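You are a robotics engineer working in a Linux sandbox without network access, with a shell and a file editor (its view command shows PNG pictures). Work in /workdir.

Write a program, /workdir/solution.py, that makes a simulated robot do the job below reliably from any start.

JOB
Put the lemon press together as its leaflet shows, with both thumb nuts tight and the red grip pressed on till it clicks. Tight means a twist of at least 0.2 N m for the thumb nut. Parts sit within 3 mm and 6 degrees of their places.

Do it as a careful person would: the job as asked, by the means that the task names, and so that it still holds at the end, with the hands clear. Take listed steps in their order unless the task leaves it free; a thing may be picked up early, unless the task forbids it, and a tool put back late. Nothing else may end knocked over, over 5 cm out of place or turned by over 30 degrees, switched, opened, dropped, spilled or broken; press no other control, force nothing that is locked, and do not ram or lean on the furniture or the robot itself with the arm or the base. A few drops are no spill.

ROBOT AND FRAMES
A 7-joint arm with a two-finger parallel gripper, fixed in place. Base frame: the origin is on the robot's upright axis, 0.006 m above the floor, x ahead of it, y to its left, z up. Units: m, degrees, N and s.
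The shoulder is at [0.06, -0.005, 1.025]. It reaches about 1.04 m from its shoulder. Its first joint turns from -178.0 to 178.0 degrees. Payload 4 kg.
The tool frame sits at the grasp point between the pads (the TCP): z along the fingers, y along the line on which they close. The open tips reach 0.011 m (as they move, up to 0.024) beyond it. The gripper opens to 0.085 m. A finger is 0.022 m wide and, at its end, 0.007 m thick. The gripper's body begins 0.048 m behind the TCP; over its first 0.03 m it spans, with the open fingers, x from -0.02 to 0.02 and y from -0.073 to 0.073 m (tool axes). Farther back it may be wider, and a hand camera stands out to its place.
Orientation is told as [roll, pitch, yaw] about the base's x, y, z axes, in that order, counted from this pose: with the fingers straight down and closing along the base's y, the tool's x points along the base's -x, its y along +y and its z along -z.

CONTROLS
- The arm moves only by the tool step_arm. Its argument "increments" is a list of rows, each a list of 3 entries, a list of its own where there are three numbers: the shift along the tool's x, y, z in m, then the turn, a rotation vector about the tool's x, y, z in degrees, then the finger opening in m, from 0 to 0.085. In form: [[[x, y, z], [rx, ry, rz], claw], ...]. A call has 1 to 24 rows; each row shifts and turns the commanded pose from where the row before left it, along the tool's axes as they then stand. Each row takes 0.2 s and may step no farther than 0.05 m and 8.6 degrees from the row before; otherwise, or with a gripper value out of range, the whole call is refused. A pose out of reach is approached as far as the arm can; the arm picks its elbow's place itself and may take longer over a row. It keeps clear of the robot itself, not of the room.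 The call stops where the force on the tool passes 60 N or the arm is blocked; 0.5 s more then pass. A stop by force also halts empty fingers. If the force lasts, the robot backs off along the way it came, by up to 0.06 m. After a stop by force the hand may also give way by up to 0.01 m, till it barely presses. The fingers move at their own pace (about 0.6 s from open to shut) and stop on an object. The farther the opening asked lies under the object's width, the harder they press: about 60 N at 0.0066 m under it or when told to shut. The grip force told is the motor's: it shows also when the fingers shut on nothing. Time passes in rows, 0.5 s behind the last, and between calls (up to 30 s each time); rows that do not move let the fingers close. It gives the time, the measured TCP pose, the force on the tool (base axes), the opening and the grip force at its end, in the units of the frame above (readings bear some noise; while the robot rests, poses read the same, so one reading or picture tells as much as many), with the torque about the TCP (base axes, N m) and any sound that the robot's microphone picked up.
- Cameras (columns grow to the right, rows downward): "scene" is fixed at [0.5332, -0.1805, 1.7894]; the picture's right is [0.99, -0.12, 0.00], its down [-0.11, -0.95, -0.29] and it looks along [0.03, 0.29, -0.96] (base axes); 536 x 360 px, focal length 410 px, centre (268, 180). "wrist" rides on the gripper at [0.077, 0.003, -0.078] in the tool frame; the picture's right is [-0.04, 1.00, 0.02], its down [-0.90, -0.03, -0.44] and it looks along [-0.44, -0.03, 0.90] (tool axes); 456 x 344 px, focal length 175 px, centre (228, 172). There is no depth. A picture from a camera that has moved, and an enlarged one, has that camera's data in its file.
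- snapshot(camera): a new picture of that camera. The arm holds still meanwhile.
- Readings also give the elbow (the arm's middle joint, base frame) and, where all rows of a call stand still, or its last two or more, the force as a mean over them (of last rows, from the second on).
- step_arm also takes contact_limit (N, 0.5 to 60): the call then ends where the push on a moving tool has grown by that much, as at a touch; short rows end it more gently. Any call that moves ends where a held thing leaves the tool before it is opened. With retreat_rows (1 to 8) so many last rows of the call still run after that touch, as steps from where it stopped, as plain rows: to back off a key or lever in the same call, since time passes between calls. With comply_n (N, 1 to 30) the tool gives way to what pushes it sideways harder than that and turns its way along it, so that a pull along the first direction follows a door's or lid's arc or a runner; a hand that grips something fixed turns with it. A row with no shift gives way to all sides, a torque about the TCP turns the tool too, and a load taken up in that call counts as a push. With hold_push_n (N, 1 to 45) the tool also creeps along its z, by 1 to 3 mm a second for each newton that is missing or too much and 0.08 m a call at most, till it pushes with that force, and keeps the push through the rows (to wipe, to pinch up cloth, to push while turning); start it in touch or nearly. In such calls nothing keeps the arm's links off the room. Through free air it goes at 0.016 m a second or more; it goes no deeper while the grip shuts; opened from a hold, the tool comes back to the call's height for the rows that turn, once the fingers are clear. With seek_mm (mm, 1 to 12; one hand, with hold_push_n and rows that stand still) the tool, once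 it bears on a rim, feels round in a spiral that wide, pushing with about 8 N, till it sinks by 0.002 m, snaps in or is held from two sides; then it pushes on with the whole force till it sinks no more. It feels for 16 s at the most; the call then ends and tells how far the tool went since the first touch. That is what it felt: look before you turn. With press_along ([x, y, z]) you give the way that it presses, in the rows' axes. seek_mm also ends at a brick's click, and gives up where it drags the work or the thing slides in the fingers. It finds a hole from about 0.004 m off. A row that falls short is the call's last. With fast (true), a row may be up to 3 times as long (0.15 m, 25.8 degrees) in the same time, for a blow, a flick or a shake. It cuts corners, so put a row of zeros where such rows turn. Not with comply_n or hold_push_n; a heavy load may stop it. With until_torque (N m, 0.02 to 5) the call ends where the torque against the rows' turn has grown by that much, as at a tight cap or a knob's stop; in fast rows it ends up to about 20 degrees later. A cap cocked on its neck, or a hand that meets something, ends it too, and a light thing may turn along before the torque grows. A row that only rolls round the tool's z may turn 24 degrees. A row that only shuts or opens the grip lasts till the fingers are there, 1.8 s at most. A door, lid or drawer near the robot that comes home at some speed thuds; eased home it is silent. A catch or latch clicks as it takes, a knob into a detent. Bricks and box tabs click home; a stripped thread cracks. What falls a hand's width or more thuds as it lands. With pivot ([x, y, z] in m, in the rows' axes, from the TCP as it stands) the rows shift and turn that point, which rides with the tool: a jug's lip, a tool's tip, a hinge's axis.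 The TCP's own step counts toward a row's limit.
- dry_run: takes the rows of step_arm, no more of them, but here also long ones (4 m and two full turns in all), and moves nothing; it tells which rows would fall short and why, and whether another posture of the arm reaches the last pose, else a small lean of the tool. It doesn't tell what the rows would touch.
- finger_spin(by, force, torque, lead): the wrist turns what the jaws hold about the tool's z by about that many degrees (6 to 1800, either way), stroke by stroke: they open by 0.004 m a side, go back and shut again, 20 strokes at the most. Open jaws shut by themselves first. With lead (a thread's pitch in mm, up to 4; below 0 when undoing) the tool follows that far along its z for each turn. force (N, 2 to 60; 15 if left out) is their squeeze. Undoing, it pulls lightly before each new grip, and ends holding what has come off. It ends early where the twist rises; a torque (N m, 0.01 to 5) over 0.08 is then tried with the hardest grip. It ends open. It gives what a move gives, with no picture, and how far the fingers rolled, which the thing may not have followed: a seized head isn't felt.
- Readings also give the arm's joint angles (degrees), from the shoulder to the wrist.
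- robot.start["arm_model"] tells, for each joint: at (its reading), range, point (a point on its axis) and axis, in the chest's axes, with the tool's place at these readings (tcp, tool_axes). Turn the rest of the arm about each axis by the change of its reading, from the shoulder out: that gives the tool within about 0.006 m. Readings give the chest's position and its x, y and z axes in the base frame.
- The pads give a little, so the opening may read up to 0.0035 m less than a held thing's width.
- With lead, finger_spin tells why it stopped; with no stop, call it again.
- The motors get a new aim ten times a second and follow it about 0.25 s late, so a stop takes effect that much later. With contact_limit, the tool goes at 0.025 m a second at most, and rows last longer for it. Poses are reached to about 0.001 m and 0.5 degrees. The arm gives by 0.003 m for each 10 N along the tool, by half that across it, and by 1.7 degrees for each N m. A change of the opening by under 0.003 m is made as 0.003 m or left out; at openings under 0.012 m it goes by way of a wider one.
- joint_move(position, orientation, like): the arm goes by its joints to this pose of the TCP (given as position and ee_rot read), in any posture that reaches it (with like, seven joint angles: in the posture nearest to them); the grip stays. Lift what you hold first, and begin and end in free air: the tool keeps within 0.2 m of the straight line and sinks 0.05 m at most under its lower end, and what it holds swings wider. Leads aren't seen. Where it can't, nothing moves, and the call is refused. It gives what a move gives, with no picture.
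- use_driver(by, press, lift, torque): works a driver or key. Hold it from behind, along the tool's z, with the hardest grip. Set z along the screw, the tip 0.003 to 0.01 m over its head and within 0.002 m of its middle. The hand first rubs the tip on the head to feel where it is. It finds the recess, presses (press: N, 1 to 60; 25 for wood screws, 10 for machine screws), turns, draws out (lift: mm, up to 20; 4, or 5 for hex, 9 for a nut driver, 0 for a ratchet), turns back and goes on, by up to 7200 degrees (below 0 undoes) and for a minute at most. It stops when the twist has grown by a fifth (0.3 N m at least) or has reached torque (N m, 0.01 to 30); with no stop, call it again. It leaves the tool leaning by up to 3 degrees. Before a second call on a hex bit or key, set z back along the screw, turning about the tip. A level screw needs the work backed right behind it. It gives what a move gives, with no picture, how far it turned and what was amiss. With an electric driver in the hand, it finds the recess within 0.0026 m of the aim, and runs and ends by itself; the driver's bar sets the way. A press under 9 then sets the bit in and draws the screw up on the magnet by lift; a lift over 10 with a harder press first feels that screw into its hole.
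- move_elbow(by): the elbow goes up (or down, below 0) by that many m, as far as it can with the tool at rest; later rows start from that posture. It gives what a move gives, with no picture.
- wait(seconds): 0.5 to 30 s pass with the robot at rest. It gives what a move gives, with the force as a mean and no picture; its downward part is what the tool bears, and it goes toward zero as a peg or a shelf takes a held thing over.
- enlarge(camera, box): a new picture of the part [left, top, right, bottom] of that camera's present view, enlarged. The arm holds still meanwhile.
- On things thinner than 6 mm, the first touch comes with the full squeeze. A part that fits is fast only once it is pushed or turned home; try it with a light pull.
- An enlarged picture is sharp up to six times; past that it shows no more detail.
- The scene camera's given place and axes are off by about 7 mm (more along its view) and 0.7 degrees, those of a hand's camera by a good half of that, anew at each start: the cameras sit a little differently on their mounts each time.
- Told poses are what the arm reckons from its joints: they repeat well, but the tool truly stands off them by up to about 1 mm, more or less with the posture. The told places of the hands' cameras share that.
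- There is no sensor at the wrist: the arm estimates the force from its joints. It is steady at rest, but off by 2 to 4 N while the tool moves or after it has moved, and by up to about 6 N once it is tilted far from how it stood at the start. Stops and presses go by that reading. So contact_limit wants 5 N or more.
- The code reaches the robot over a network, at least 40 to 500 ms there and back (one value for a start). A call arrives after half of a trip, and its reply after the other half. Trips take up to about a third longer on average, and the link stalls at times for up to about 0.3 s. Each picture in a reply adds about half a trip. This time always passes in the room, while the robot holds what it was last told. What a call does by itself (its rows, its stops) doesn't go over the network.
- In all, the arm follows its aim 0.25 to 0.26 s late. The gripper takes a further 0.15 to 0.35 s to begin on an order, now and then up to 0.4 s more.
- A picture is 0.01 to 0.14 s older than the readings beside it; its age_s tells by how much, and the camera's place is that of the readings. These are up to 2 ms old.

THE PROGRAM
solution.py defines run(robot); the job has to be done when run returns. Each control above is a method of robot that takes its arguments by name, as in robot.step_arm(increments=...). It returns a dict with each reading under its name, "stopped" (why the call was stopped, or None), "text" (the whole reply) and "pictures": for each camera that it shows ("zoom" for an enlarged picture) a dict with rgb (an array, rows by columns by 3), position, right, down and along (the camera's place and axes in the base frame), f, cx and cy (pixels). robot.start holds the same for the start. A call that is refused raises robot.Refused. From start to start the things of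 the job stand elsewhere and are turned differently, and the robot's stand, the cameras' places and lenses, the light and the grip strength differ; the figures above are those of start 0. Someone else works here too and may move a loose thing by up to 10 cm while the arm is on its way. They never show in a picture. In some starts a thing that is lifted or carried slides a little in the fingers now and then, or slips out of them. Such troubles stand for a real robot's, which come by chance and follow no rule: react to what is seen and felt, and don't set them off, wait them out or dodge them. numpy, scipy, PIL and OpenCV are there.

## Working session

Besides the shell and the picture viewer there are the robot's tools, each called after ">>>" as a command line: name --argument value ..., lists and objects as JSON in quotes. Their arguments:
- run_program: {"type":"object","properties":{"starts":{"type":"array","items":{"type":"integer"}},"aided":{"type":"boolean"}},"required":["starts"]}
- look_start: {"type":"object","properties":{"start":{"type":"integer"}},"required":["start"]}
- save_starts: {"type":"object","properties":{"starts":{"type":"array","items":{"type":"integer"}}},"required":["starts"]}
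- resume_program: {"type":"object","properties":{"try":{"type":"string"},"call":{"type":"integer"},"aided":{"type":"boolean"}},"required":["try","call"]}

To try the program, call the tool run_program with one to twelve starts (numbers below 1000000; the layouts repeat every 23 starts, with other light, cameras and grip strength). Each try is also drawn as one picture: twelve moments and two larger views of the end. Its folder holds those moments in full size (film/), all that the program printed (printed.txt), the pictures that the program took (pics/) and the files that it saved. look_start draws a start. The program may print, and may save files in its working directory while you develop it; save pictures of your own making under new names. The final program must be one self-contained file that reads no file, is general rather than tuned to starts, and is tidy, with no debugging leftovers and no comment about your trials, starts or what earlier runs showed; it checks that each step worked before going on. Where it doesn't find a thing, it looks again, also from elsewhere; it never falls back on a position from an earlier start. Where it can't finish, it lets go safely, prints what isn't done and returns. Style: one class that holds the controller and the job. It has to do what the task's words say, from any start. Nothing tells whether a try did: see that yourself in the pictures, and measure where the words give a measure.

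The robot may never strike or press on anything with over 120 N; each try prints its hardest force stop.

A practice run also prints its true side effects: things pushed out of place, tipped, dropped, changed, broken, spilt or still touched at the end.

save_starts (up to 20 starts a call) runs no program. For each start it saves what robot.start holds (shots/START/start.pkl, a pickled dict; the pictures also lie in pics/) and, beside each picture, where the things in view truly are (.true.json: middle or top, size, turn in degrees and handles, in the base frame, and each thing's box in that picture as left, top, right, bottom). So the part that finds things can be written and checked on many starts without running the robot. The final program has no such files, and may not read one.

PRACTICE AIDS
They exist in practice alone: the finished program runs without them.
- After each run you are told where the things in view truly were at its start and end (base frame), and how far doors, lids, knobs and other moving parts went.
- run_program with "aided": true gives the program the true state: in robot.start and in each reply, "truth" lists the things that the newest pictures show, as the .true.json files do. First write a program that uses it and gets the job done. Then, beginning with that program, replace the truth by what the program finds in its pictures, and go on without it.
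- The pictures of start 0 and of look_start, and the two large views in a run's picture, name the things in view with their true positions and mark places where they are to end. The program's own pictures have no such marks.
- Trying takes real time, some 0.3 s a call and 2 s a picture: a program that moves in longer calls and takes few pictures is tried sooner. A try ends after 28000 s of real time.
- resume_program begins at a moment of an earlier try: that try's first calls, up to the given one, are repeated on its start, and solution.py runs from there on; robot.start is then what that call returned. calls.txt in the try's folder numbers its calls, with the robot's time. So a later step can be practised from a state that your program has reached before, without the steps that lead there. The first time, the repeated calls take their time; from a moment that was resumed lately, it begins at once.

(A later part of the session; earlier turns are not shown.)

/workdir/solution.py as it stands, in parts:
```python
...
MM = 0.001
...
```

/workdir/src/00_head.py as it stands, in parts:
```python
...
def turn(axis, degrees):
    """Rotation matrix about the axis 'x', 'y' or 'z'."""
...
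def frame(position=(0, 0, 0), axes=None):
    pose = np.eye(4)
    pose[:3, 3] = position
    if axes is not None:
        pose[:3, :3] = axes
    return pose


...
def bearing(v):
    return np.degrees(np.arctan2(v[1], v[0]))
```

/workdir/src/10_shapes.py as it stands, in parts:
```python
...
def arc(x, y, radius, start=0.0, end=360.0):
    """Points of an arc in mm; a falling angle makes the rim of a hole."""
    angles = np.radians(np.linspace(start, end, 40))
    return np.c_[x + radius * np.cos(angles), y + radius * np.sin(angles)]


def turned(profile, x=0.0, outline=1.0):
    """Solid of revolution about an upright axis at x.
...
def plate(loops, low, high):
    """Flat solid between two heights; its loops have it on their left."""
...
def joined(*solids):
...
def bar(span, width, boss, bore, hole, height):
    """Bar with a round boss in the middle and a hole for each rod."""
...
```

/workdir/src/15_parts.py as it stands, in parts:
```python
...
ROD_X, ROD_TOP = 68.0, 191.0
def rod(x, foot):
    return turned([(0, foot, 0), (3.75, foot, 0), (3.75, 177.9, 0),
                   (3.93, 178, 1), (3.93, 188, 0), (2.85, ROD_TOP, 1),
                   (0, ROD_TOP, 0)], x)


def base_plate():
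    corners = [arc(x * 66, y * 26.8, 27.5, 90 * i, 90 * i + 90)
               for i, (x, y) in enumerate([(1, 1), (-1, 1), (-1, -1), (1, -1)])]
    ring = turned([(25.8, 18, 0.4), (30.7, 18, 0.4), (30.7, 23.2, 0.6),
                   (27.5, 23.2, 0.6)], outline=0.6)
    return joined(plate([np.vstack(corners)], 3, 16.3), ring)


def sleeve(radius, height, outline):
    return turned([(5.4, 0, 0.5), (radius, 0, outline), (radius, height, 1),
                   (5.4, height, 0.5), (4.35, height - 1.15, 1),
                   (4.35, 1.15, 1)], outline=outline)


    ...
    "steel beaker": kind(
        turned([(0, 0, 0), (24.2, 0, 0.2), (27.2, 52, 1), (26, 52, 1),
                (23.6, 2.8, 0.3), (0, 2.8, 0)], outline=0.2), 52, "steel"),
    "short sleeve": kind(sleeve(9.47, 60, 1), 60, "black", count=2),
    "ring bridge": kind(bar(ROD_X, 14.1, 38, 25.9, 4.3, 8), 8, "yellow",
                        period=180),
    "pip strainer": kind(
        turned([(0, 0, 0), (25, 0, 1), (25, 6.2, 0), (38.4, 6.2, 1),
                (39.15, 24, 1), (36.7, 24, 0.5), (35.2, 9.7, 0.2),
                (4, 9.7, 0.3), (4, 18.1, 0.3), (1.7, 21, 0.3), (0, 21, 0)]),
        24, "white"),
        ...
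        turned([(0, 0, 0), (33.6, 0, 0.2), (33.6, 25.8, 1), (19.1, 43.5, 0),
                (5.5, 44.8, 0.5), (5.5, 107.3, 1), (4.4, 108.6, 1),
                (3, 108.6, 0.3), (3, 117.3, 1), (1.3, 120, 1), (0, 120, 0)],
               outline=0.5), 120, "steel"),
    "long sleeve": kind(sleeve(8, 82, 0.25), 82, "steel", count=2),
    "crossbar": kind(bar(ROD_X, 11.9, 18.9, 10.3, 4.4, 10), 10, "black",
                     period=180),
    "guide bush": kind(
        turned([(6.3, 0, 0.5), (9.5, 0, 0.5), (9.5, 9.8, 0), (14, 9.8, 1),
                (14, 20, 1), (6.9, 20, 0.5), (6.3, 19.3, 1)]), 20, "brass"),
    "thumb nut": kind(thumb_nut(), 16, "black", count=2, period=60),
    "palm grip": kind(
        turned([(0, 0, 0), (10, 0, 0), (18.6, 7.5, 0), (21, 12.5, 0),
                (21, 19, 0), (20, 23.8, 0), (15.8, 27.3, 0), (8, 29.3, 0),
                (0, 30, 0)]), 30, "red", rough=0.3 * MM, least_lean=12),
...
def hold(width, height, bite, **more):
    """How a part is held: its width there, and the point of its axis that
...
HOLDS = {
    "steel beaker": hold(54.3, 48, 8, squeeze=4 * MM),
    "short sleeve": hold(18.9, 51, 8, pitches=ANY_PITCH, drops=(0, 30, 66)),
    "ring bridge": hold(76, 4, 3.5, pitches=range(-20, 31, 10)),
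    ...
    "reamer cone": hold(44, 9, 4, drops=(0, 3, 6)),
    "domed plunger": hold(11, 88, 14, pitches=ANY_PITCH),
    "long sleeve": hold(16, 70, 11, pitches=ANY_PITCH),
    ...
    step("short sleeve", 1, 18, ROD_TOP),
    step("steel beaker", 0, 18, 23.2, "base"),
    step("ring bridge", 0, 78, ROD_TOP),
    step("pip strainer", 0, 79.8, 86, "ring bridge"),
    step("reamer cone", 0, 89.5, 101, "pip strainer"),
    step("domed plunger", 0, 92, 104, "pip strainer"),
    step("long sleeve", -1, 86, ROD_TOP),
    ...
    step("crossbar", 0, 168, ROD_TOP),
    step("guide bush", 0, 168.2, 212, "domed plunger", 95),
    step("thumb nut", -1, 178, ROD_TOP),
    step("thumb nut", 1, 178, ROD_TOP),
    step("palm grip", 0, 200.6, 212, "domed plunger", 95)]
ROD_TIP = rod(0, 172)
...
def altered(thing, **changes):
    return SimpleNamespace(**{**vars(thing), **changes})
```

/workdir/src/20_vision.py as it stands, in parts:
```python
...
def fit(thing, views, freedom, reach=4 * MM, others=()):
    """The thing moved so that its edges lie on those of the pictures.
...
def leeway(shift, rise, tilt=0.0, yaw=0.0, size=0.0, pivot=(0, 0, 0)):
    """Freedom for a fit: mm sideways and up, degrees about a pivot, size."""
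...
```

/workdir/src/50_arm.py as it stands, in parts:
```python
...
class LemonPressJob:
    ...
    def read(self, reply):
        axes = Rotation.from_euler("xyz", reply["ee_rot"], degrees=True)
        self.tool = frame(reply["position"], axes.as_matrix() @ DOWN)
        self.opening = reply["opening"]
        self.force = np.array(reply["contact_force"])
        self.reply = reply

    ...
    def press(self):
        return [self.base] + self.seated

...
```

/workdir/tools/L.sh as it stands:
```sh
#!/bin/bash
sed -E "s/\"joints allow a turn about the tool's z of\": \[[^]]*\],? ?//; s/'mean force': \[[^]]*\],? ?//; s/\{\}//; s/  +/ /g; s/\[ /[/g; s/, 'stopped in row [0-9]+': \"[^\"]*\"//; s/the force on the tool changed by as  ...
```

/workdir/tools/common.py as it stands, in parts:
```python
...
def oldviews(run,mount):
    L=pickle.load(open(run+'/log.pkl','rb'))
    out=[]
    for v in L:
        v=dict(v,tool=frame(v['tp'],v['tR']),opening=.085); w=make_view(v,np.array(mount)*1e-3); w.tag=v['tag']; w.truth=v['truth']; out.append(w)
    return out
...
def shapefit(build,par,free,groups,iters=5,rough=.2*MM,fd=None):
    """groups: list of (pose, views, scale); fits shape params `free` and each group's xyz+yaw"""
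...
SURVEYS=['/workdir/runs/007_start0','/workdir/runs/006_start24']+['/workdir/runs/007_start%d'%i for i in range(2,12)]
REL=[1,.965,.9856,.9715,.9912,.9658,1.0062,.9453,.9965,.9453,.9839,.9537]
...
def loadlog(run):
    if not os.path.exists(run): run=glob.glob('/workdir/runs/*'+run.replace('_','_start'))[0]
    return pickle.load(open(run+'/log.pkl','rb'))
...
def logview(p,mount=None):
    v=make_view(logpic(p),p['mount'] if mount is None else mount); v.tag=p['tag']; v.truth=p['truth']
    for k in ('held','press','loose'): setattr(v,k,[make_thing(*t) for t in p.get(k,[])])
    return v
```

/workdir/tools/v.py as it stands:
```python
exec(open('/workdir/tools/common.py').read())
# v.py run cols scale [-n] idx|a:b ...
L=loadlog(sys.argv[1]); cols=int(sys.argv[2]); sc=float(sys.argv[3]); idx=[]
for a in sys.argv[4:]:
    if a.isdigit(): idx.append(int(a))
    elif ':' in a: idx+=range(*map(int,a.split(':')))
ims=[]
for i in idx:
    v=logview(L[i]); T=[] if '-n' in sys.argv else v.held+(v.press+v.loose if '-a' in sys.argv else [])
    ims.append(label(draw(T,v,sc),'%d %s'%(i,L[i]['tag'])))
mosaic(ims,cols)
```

View /workdir/pics/m.png

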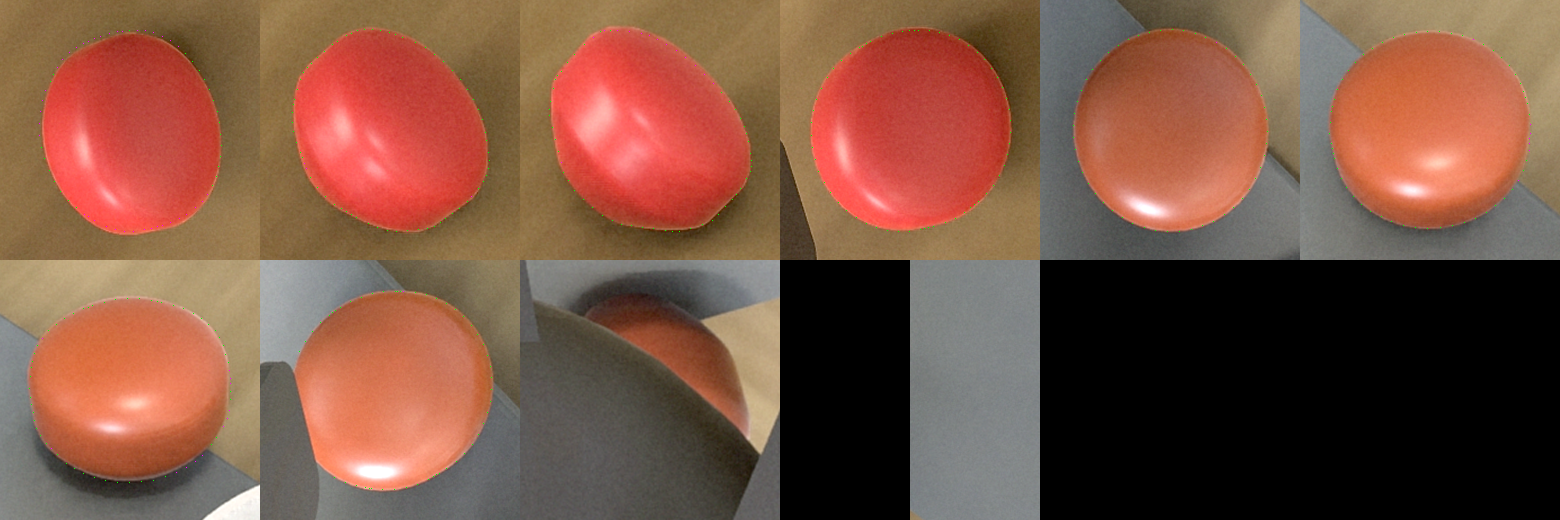

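```bash
cd /workdir && cat > tools/sf4.py <<'EOF'
exec(open('/workdir/tools/common.py').read())
cv2.setNumThreads(1)
G={}; B=[]
for run in ('009_0','009_3','009_7'):
    L=loadlog(run); sp=[]
    for tag in ('bridge sight_seat','crossbar sight_seat'):
        V=[logview(p) for p in L if p['tag']==tag]; b=fit(V[-1].press[0],V,leeway(3,1,0,2),others=V[-1].press[1:])
        t=[fit(altered(b,solid=ROD_TIP,pose=b.pose@frame((x*b.scale*MM,0,0))),V,leeway(2,2)) for x in (-68,68)]
        sp.append(np.linalg.norm((t[0].pose-t[1].pose)[:2,3])/.136)
    s=.977*REL[int(run[-1])]; print(run,'rod scale/nominal',np.array(sp)/s,'used',b.scale/s)
    V=[logview(p) for p in L if p['tag'] in ('beaker sight_seat',)]; B.append((V[-1].press[0].pose,V,s))
    for i,p in enumerate(L):
        if p['tag'].endswith('sight_held') and L[i-1]['tag'].endswith('take'):
            n=p['held'][0][0]; G.setdefault(n,[]).append((p['held'][0][1],L[i-4:i],s))
def go(n,build,par,extra=[],**k):
    print(n,end=' '); gs=[(frame(g[0][:3,3],turn('z',bearing(g[0][:,0]))),[logview(p) for p in g[1]],g[2]) for g in G[n]] if n in G else B
    import io,contextlib
    o=io.StringIO()
    with contextlib.redirect_stdout(o): par,T=shapefit(build,par,list(par),gs+extra,iters=3,**k)
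    print({k:round(float(v),2) for k,v in par.items()},np.round([t.support for t in T],2),flush=True)
if sys.argv[1]=='a':
    go('short sleeve',lambda p:sleeve(p.r,60,1),dict(r=9.47))
    go('long sleeve',lambda p:sleeve(p.r,82,.25),dict(r=8))
    go('steel beaker',lambda p:turned([(0,0,0),(p.r0,0,.2),(p.r1,p.h,1),(p.r2,p.h,1),(p.r3,p.f,.3),(0,p.f,0)],outline=.2),dict(r0=24.2,r1=27.2,r2=26,r3=23.6,h=52,f=2.8))
    go('guide bush',lambda p:turned([(p.ri,0,.5),(9.5,0,.5),(9.5,p.z,0),(p.r,p.z,1),(p.r,20,1),(p.rc,20,.5),(p.ri,19.3,1)]),dict(ri=6.3,z=9.8,r=14,rc=6.9))
    go('crossbar',lambda p:bar(p.x,p.w,p.b,p.bo,p.ho,p.h),dict(x=68,w=11.9,b=18.9,bo=10.3,ho=4.4,h=10))
    go('ring bridge',lambda p:bar(p.x,p.w,p.b,p.bo,p.ho,p.h),dict(x=68,w=14.1,b=38,bo=25.9,ho=4.3,h=8))
else:
    def bp(p):
        c=[arc(x*(p.a-p.r),y*(p.b-p.r),p.r,90*i,90*i+90) for i,(x,y) in enumerate([(1,1),(-1,1),(-1,-1),(1,-1)])]
        return joined(plate([np.vstack(c)],3,p.h),turned([(p.r0,18,.4),(p.r1,18,.4),(p.r1,p.rh,.6),(p.r2,p.rh,.6)],outline=.6),rod(-68,78),rod(68,78))
    go('base',bp,dict(a=93.5,b=54.3,r=27.5,h=16.3,r0=25.8,r1=30.7,r2=27.5,rh=23.2))
    m=pickle.load(open(SURVEYS[2]+'/cal.pkl','rb'))[0]; V2=[v for v in oldviews('/workdir/runs/005_start2',m*1e3) if 'grip' in v.tag]
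    P=np.array([[-0.075,0.994,0.0795,0.9378],[-0.7099,0.0028,-0.7043,-0.1511],[-0.7003,-0.1093,0.7054,0.7425],[0,0,0,1]]); P[:3,:3]=turn('z',bearing(P[:,2]))@turn('y',47)
    m=pickle.load(open(SURVEYS[0]+'/cal.pkl','rb'))[0]; V0=[v for v in oldviews('/workdir/runs/005_start0',m*1e3) if 'grip' in v.tag]
    go('palm grip',lambda p:turned([(0,0,0),(p.a,0,0),(p.b,8,0),(p.c,13,0),(p.d,19,0),(p.e,23.8,0),(15.8,p.f,0),(8,p.g,0),(0,30,0)]),dict(a=10.5,b=18.5,c=21,d=21,e=20,f=27.3,g=29.3),[(P,V2,.977*REL[2]),(frame([.8424,-.162,.7444]),V0,.977)],rough=.3*MM)
    go('domed plunger',lambda p:turned([(0,0,0),(p.r,0,.2),(p.r,p.z,1),(p.r2,p.z2,0),(p.s,p.z3,.5),(p.s,p.z4-1.3,1),(p.s2,p.z4,1),(p.p,p.z4,.3),(p.p,p.z5,1),(p.t,120,1),(0,120,0)],outline=.5),dict(r=33.6,z=25.8,r2=19.1,z2=43.5,s=5.5,z3=44.8,z4=108.6,s2=4.4,p=3,z5=117.3,t=1.3))
    go('pip strainer',lambda p:turned([(0,0,0),(25,0,1),(25,p.z,0),(p.a,p.z,1),(p.b,24,1),(p.c,24,.5),(p.d,p.f,.2),(4,p.f,.3),(4,18.1,.3),(1.7,21,.3),(0,21,0)]),dict(z=6.2,a=38.4,b=39.15,c=36.7,d=35.2,f=9.7))
EOF
timeout 550 python3 tools/sf4.py a > /tmp/a 2>&1 & timeout 550 python3 tools/sf4.py b > /tmp/b 2>&1; wait; cat /tmp/a; tail -n +4 /tmp/b; python3 tools/v.py 009_3 4 0.85 128 138 194 196 216 218 245 247 -n
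```

```text
009_0 rod scale/nominal [0.9985 0.9995] used 1.0037624826993976
009_3 rod scale/nominal [1.0029 1.0001] used 1.002471875293586
009_7 rod scale/nominal [1.0016 0.9996] used 1.0051677106594379
short sleeve {'r': 9.34} [0.7  0.66 0.73 0.61 0.75 0.61]
long sleeve {'r': 7.98} [0.63 0.66 0.73 0.75 0.75 0.7 ]
steel beaker {'r0': 24.94, 'r1': 27.36, 'r2': 26.0, 'r3': 23.39, 'h': 50.23, 'f': 1.64} [0.63 0.65 0.62]
guide bush {'ri': 6.6, 'z': 10.08, 'r': 14.0, 'rc': 7.02} [0.7  0.72 0.75]
crossbar {'x': 67.87, 'w': 11.69, 'b': 18.73, 'bo': 10.29, 'ho': 4.67, 'h': 9.36} [0.62 0.64 0.61]
ring bridge {'x': 67.93, 'w': 14.01, 'b': 37.96, 'bo': 26.03, 'ho': 4.54, 'h': 7.49} [0.66 0.76 0.7 ]
base {'a': 94.31, 'b': 54.51, 'r': 28.54, 'h': 16.2, 'r0': 26.13, 'r1': 30.75, 'r2': 27.45, 'rh': 22.89} [0.46 0.48 0.5 ]
palm grip {'a': 10.54, 'b': 18.84, 'c': 21.09, 'd': 21.13, 'e': 20.3, 'f': 27.93, 'g': 29.3} [0.81 0.84 0.61 0.71]
domed plunger {'r': 33.59, 'z': 25.94, 'r2': 19.1, 'z2': 43.5, 's': 5.95, 'z3': 45.2, 'z4': 109.21, 's2': 4.78, 'p': 3.01, 'z5': 117.51, 't': 1.41} [0.55 0.56 0.64]
pip strainer {'z': 5.88, 'a': 38.15, 'b': 39.13, 'c': 36.73, 'd': 35.2, 'f': 9.85} [0.73 0.73 0.76]
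```

View /workdir/pics/m.png

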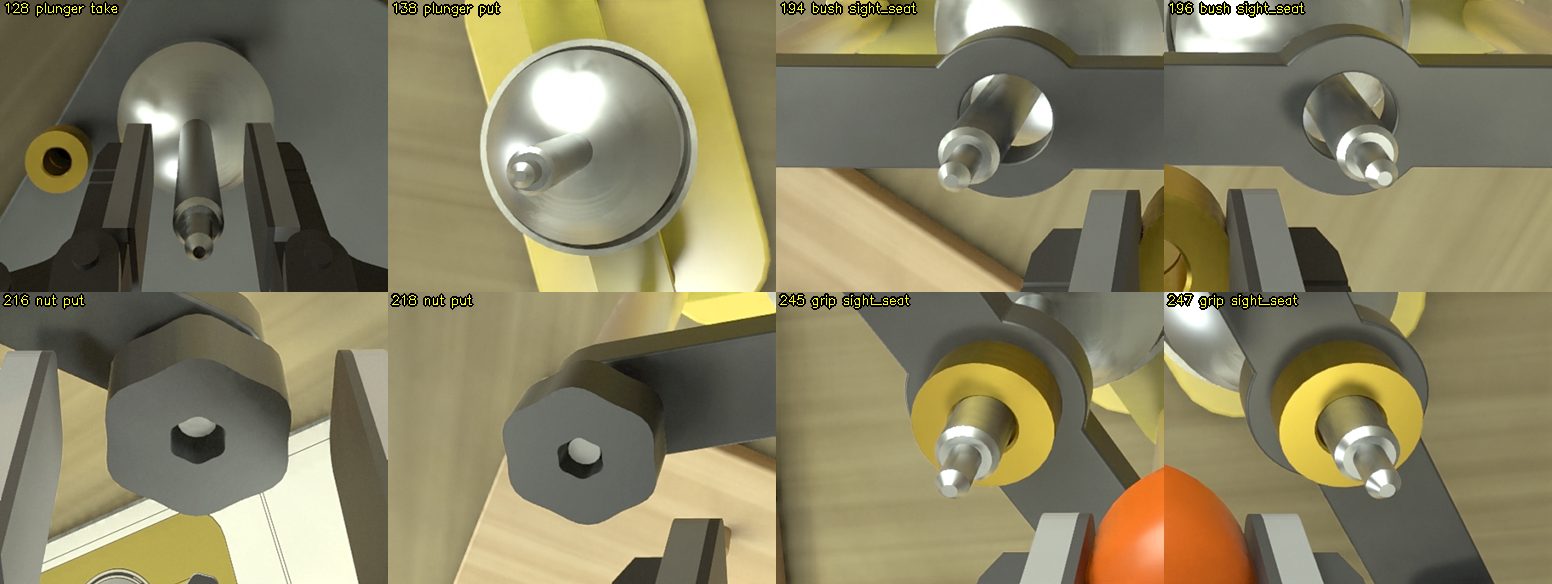

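```bash
cd /workdir && python3 - <<'EOF'
s=open('/workdir/src/15_parts.py').read()
def rep(a,b):
    global s
    assert a in s,a
    s=s.replace(a,b)
rep("arc(x * 66, y * 26.8, 27.5,","arc(x * 65.8, y * 26, 28.5,")
rep('''[(25.8, 18, 0.4), (30.7, 18, 0.4), (30.7, 23.2, 0.6),
                   (27.5, 23.2, 0.6)]''','''[(26.1, 18, 0.4), (30.7, 18, 0.4), (30.7, 23, 0.6),
                   (27.5, 23, 0.6)]''')
rep('''(24.2, 0, 0.2), (27.2, 52, 1), (26, 52, 1),
                (23.6, 2.8, 0.3), (0, 2.8, 0)]''','''(24.9, 0, 0.2), (27.35, 50.3, 1), (26, 50.3, 1),
                (23.4, 1.7, 0.3), (0, 1.7, 0)]''')
rep("sleeve(9.47, 60, 1)","sleeve(9.35, 60, 1)")
rep("bar(ROD_X, 14.1, 38, 25.9, 4.3, 8)","bar(ROD_X, 14, 38, 26, 4.55, 7.8)")
rep("bar(ROD_X, 11.9, 18.9, 10.3, 4.4, 10)","bar(ROD_X, 11.7, 18.75, 10.3, 4.65, 9.7)")
rep("(25, 6.2, 0), (38.4, 6.2, 1)","(25, 6, 0), (38.15, 6, 1)")
rep("(35.2, 9.7, 0.2)","(35.2, 9.9, 0.2)"); rep("(4, 9.7, 0.3)","(4, 9.9, 0.3)")
rep('''(5.5, 44.8, 0.5), (5.5, 107.3, 1), (4.4, 108.6, 1),
                (3, 108.6, 0.3), (3, 117.3, 1), (1.3, 120, 1)''','''(5.95, 45.2, 0.5), (5.95, 107.8, 1), (4.8, 109.1, 1),
                (3, 109.1, 0.3), (3, 117.5, 1), (1.4, 120, 1)''')
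rep('''(6.3, 0, 0.5), (9.5, 0, 0.5), (9.5, 9.8, 0), (14, 9.8, 1),
                (14, 20, 1), (6.9, 20, 0.5), (6.3, 19.3, 1)''','''(6.55, 0, 0.5), (9.5, 0, 0.5), (9.5, 10, 0), (14, 10, 1),
                (14, 20, 1), (7, 20, 0.5), (6.55, 19.4, 1)''')
rep('''(10, 0, 0), (18.6, 7.5, 0), (21, 12.5, 0),
                (21, 19, 0), (20, 23.8, 0), (15.8, 27.3, 0)''','''(10.8, 0, 0), (18.8, 8, 0), (21.1, 13, 0),
                (21.1, 19, 0), (20.3, 23.8, 0), (15.8, 27.9, 0)''')
rep('hold(11, 88','hold(11.9, 88'); rep('hold(54.3, 48, 8','hold(53.6, 46, 9'); rep("hold(18.9, 51","hold(18.7, 51")
rep('0, 79.8, 86','0, 80, 86'); rep('0, 89.5, 101','0, 90, 101'); rep('0, 92, 104','0, 90, 104'); rep('168.2, 212','168, 210'); rep('200.6, 212','199, 210'); rep('18, 23.2, "base"','18, 23, "base"')
open('/workdir/src/15_parts.py','w').write(s)
EOF
grep -n "finger_spin\|hold_push" runs/009_start3/calls.txt | cut -c1-100; tools/L.sh runs/009_start0 | grep -m1 -o "passed its limit.*" | cut -c1-400
cat > solution.py <<'EOF'
import numpy as np
def run(robot):
    def go(d,c,**k): return robot.step_arm(increments=[[[0,0,0],[0,0,d],c]],**k)
    def tr():
        t=robot.snapshot(camera='wrist')['truth']; return [(x['name'][-4:],x['yaw']) for x in t if x['name'] in('thumb nut','lemon press base')]
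    r=go(0,0); print(r['opening'],r['grasp_force'],r['torque'],tr())
    for d,n in ((2,6),(-2,16),(2,24)):
        o=[]
        for i in range(n):
            r=go(d,0); o.append('%.0f:%.2f%s'%(r['ee_rot'][2],r['torque'][2],r.get('heard','')))
            if i%4==3 or i==n-1: o.append(str([b for a,b in tr()]))
        print(d,*o)
EOF
```

```text
473:473 636.2 s finger_spin
475:475 697.7 s finger_spin
477:477 749.0 s finger_spin
514:514 858.1 s finger_spin
516:516 920.6 s finger_spin
518:518 963.5 s finger_spin
passed its limit at 74 N (the readings are from after the stop); the commanded pose is now the measured one', 'stops so far': '1, the hardest at 74 N', 'stopped in row 10': 'the force on the tool passed its limit at 74 N (the readings are from after the stop); the commanded pose is now the measured one'}
```

>>> resume_program --try "009_start3" --call 518 --aided true

```text
start 3: the program ran to its end; ended at 1016 s after 60 calls; force stops 0; side effects: press nut is still touched; picture: runs/010_start3/film.png
truly, at the start (base frame, m): lemon press base middle [0.484, 0.202, 0.824], turned -112.0 degrees; steel beaker middle [0.637, -0.098, 0.769], turned -170.0 degrees; short sleeve middle [0.526, 0.398, 0.762], turned 60.0 degrees; short sleeve middle [0.432, 0.314, 0.762], turned -139.0 degrees; ring bridge middle [0.251, 0.362, 0.756], turned -151.0 degrees; pip strainer middle [0.699, -0.155, 0.756], turned 67.0 degrees; reamer cone middle [0.752, -0.022, 0.762], turned -49.0 degrees; domed plunger middle [0.829, 0.022, 0.801], turned 159.0 degrees; long sleeve middle [0.338, 0.287, 0.783], turned -68.0 degrees; long sleeve middle [0.36, 0.332, 0.783], turned -66.0 degrees; crossbar middle [0.192, 0.435, 0.757], turned -176.0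 degrees; guide bush middle [0.816, 0.082, 0.754], turned 154.0 degrees; thumb nut middle [0.393, 0.399, 0.752], turned -168.0 degrees; thumb nut middle [0.36, 0.46, 0.752], turned 127.0 degrees; palm grip middle [0.654, 0.005, 0.758], turned -44.0 degrees; peg board middle [0.287, 0.387, 0.746], turned -59.0 degrees
truly, at the end (base frame, m): lemon press base middle [0.483, 0.202, 0.824], turned -113.0 degrees; steel beaker middle [0.484, 0.202, 0.775], turned -97.0 degrees; short sleeve middle [0.458, 0.143, 0.779], turned 42.0 degrees; ring bridge middle [0.483, 0.202, 0.811], turned -113.0 degrees; pip strainer middle [0.484, 0.203, 0.82], turned -67.0 degrees; domed plunger middle [0.484, 0.203, 0.875], turned -142.0 degrees; long sleeve middle [0.508, 0.262, 0.853], turned -68.0 degrees; long sleeve middle [0.458, 0.142, 0.853], turned -58.0 degrees; crossbar middle [0.483, 0.202, 0.897], turned -113.0 degrees; guide bush middle [0.483, 0.203, 0.902], turned 129.0 degrees; thumb nut middle [0.508, 0.261, 0.909], turned 56.0 degrees; thumb nut middle [0.458, 0.142, 0.909], turned 161.0 degrees; palm grip middle [0.654, 0.005, 0.758], turned -44.0 degrees; peg board middle [0.287, 0.387, 0.746], turned -59.0 degrees; draining board middle [0.72, -0.031, 0.739], turned -37.0 degrees; lemon press leaflet middle [0.731, 0.398, 0.866], turned -53.0 degrees
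0.0281 53.2 [-0.75, -0.66, 0.2] [('base', -112.0), (' nut', 56.0), (' nut', 174.0)]
2 29:0.21 27:0.39 26:0.28 24:0.30 [-112.0, 56.0, 169.0] 22:0.42 20:0.55 [-112.0, 56.0, 166.0]
-2 20:-0.30 22:-0.15 24:-0.33 26:-0.02 [-112.0, 56.0, 174.0] 28:0.10 30:0.15 32:0.18 35:0.03 [-112.0, 56.0, -177.0] 37:0.00 39:0.24 41:0.15 43:0.10 [-112.0, 56.0, -169.0] 45:0.27 47:-0.09 49:-0.01 51:-0.16 [-112.0, 56.0, -160.0]
2 49:0.22 47:0.12 45:0.14 43:0.04 [-112.0, 56.0, -168.0] 41:0.28 39:0.36 37:0.10 35:0.08 [-112.0, 56.0, -175.0] 33:0.13 31:0.33 29:0.31 27:0.50 [-112.0, 56.0, 179.0] 25:0.20 24:0.09 22:0.33 19:0.29 [-112.0, 56.0, 175.0] 17:0.24 16:0.57 13:0.14 12:0.47 [-113.0, 56.0, 168.0] 10:0.50 8:0.59 6:0.27 4:0.63 [-113.0, 56.0, 161.0]
```

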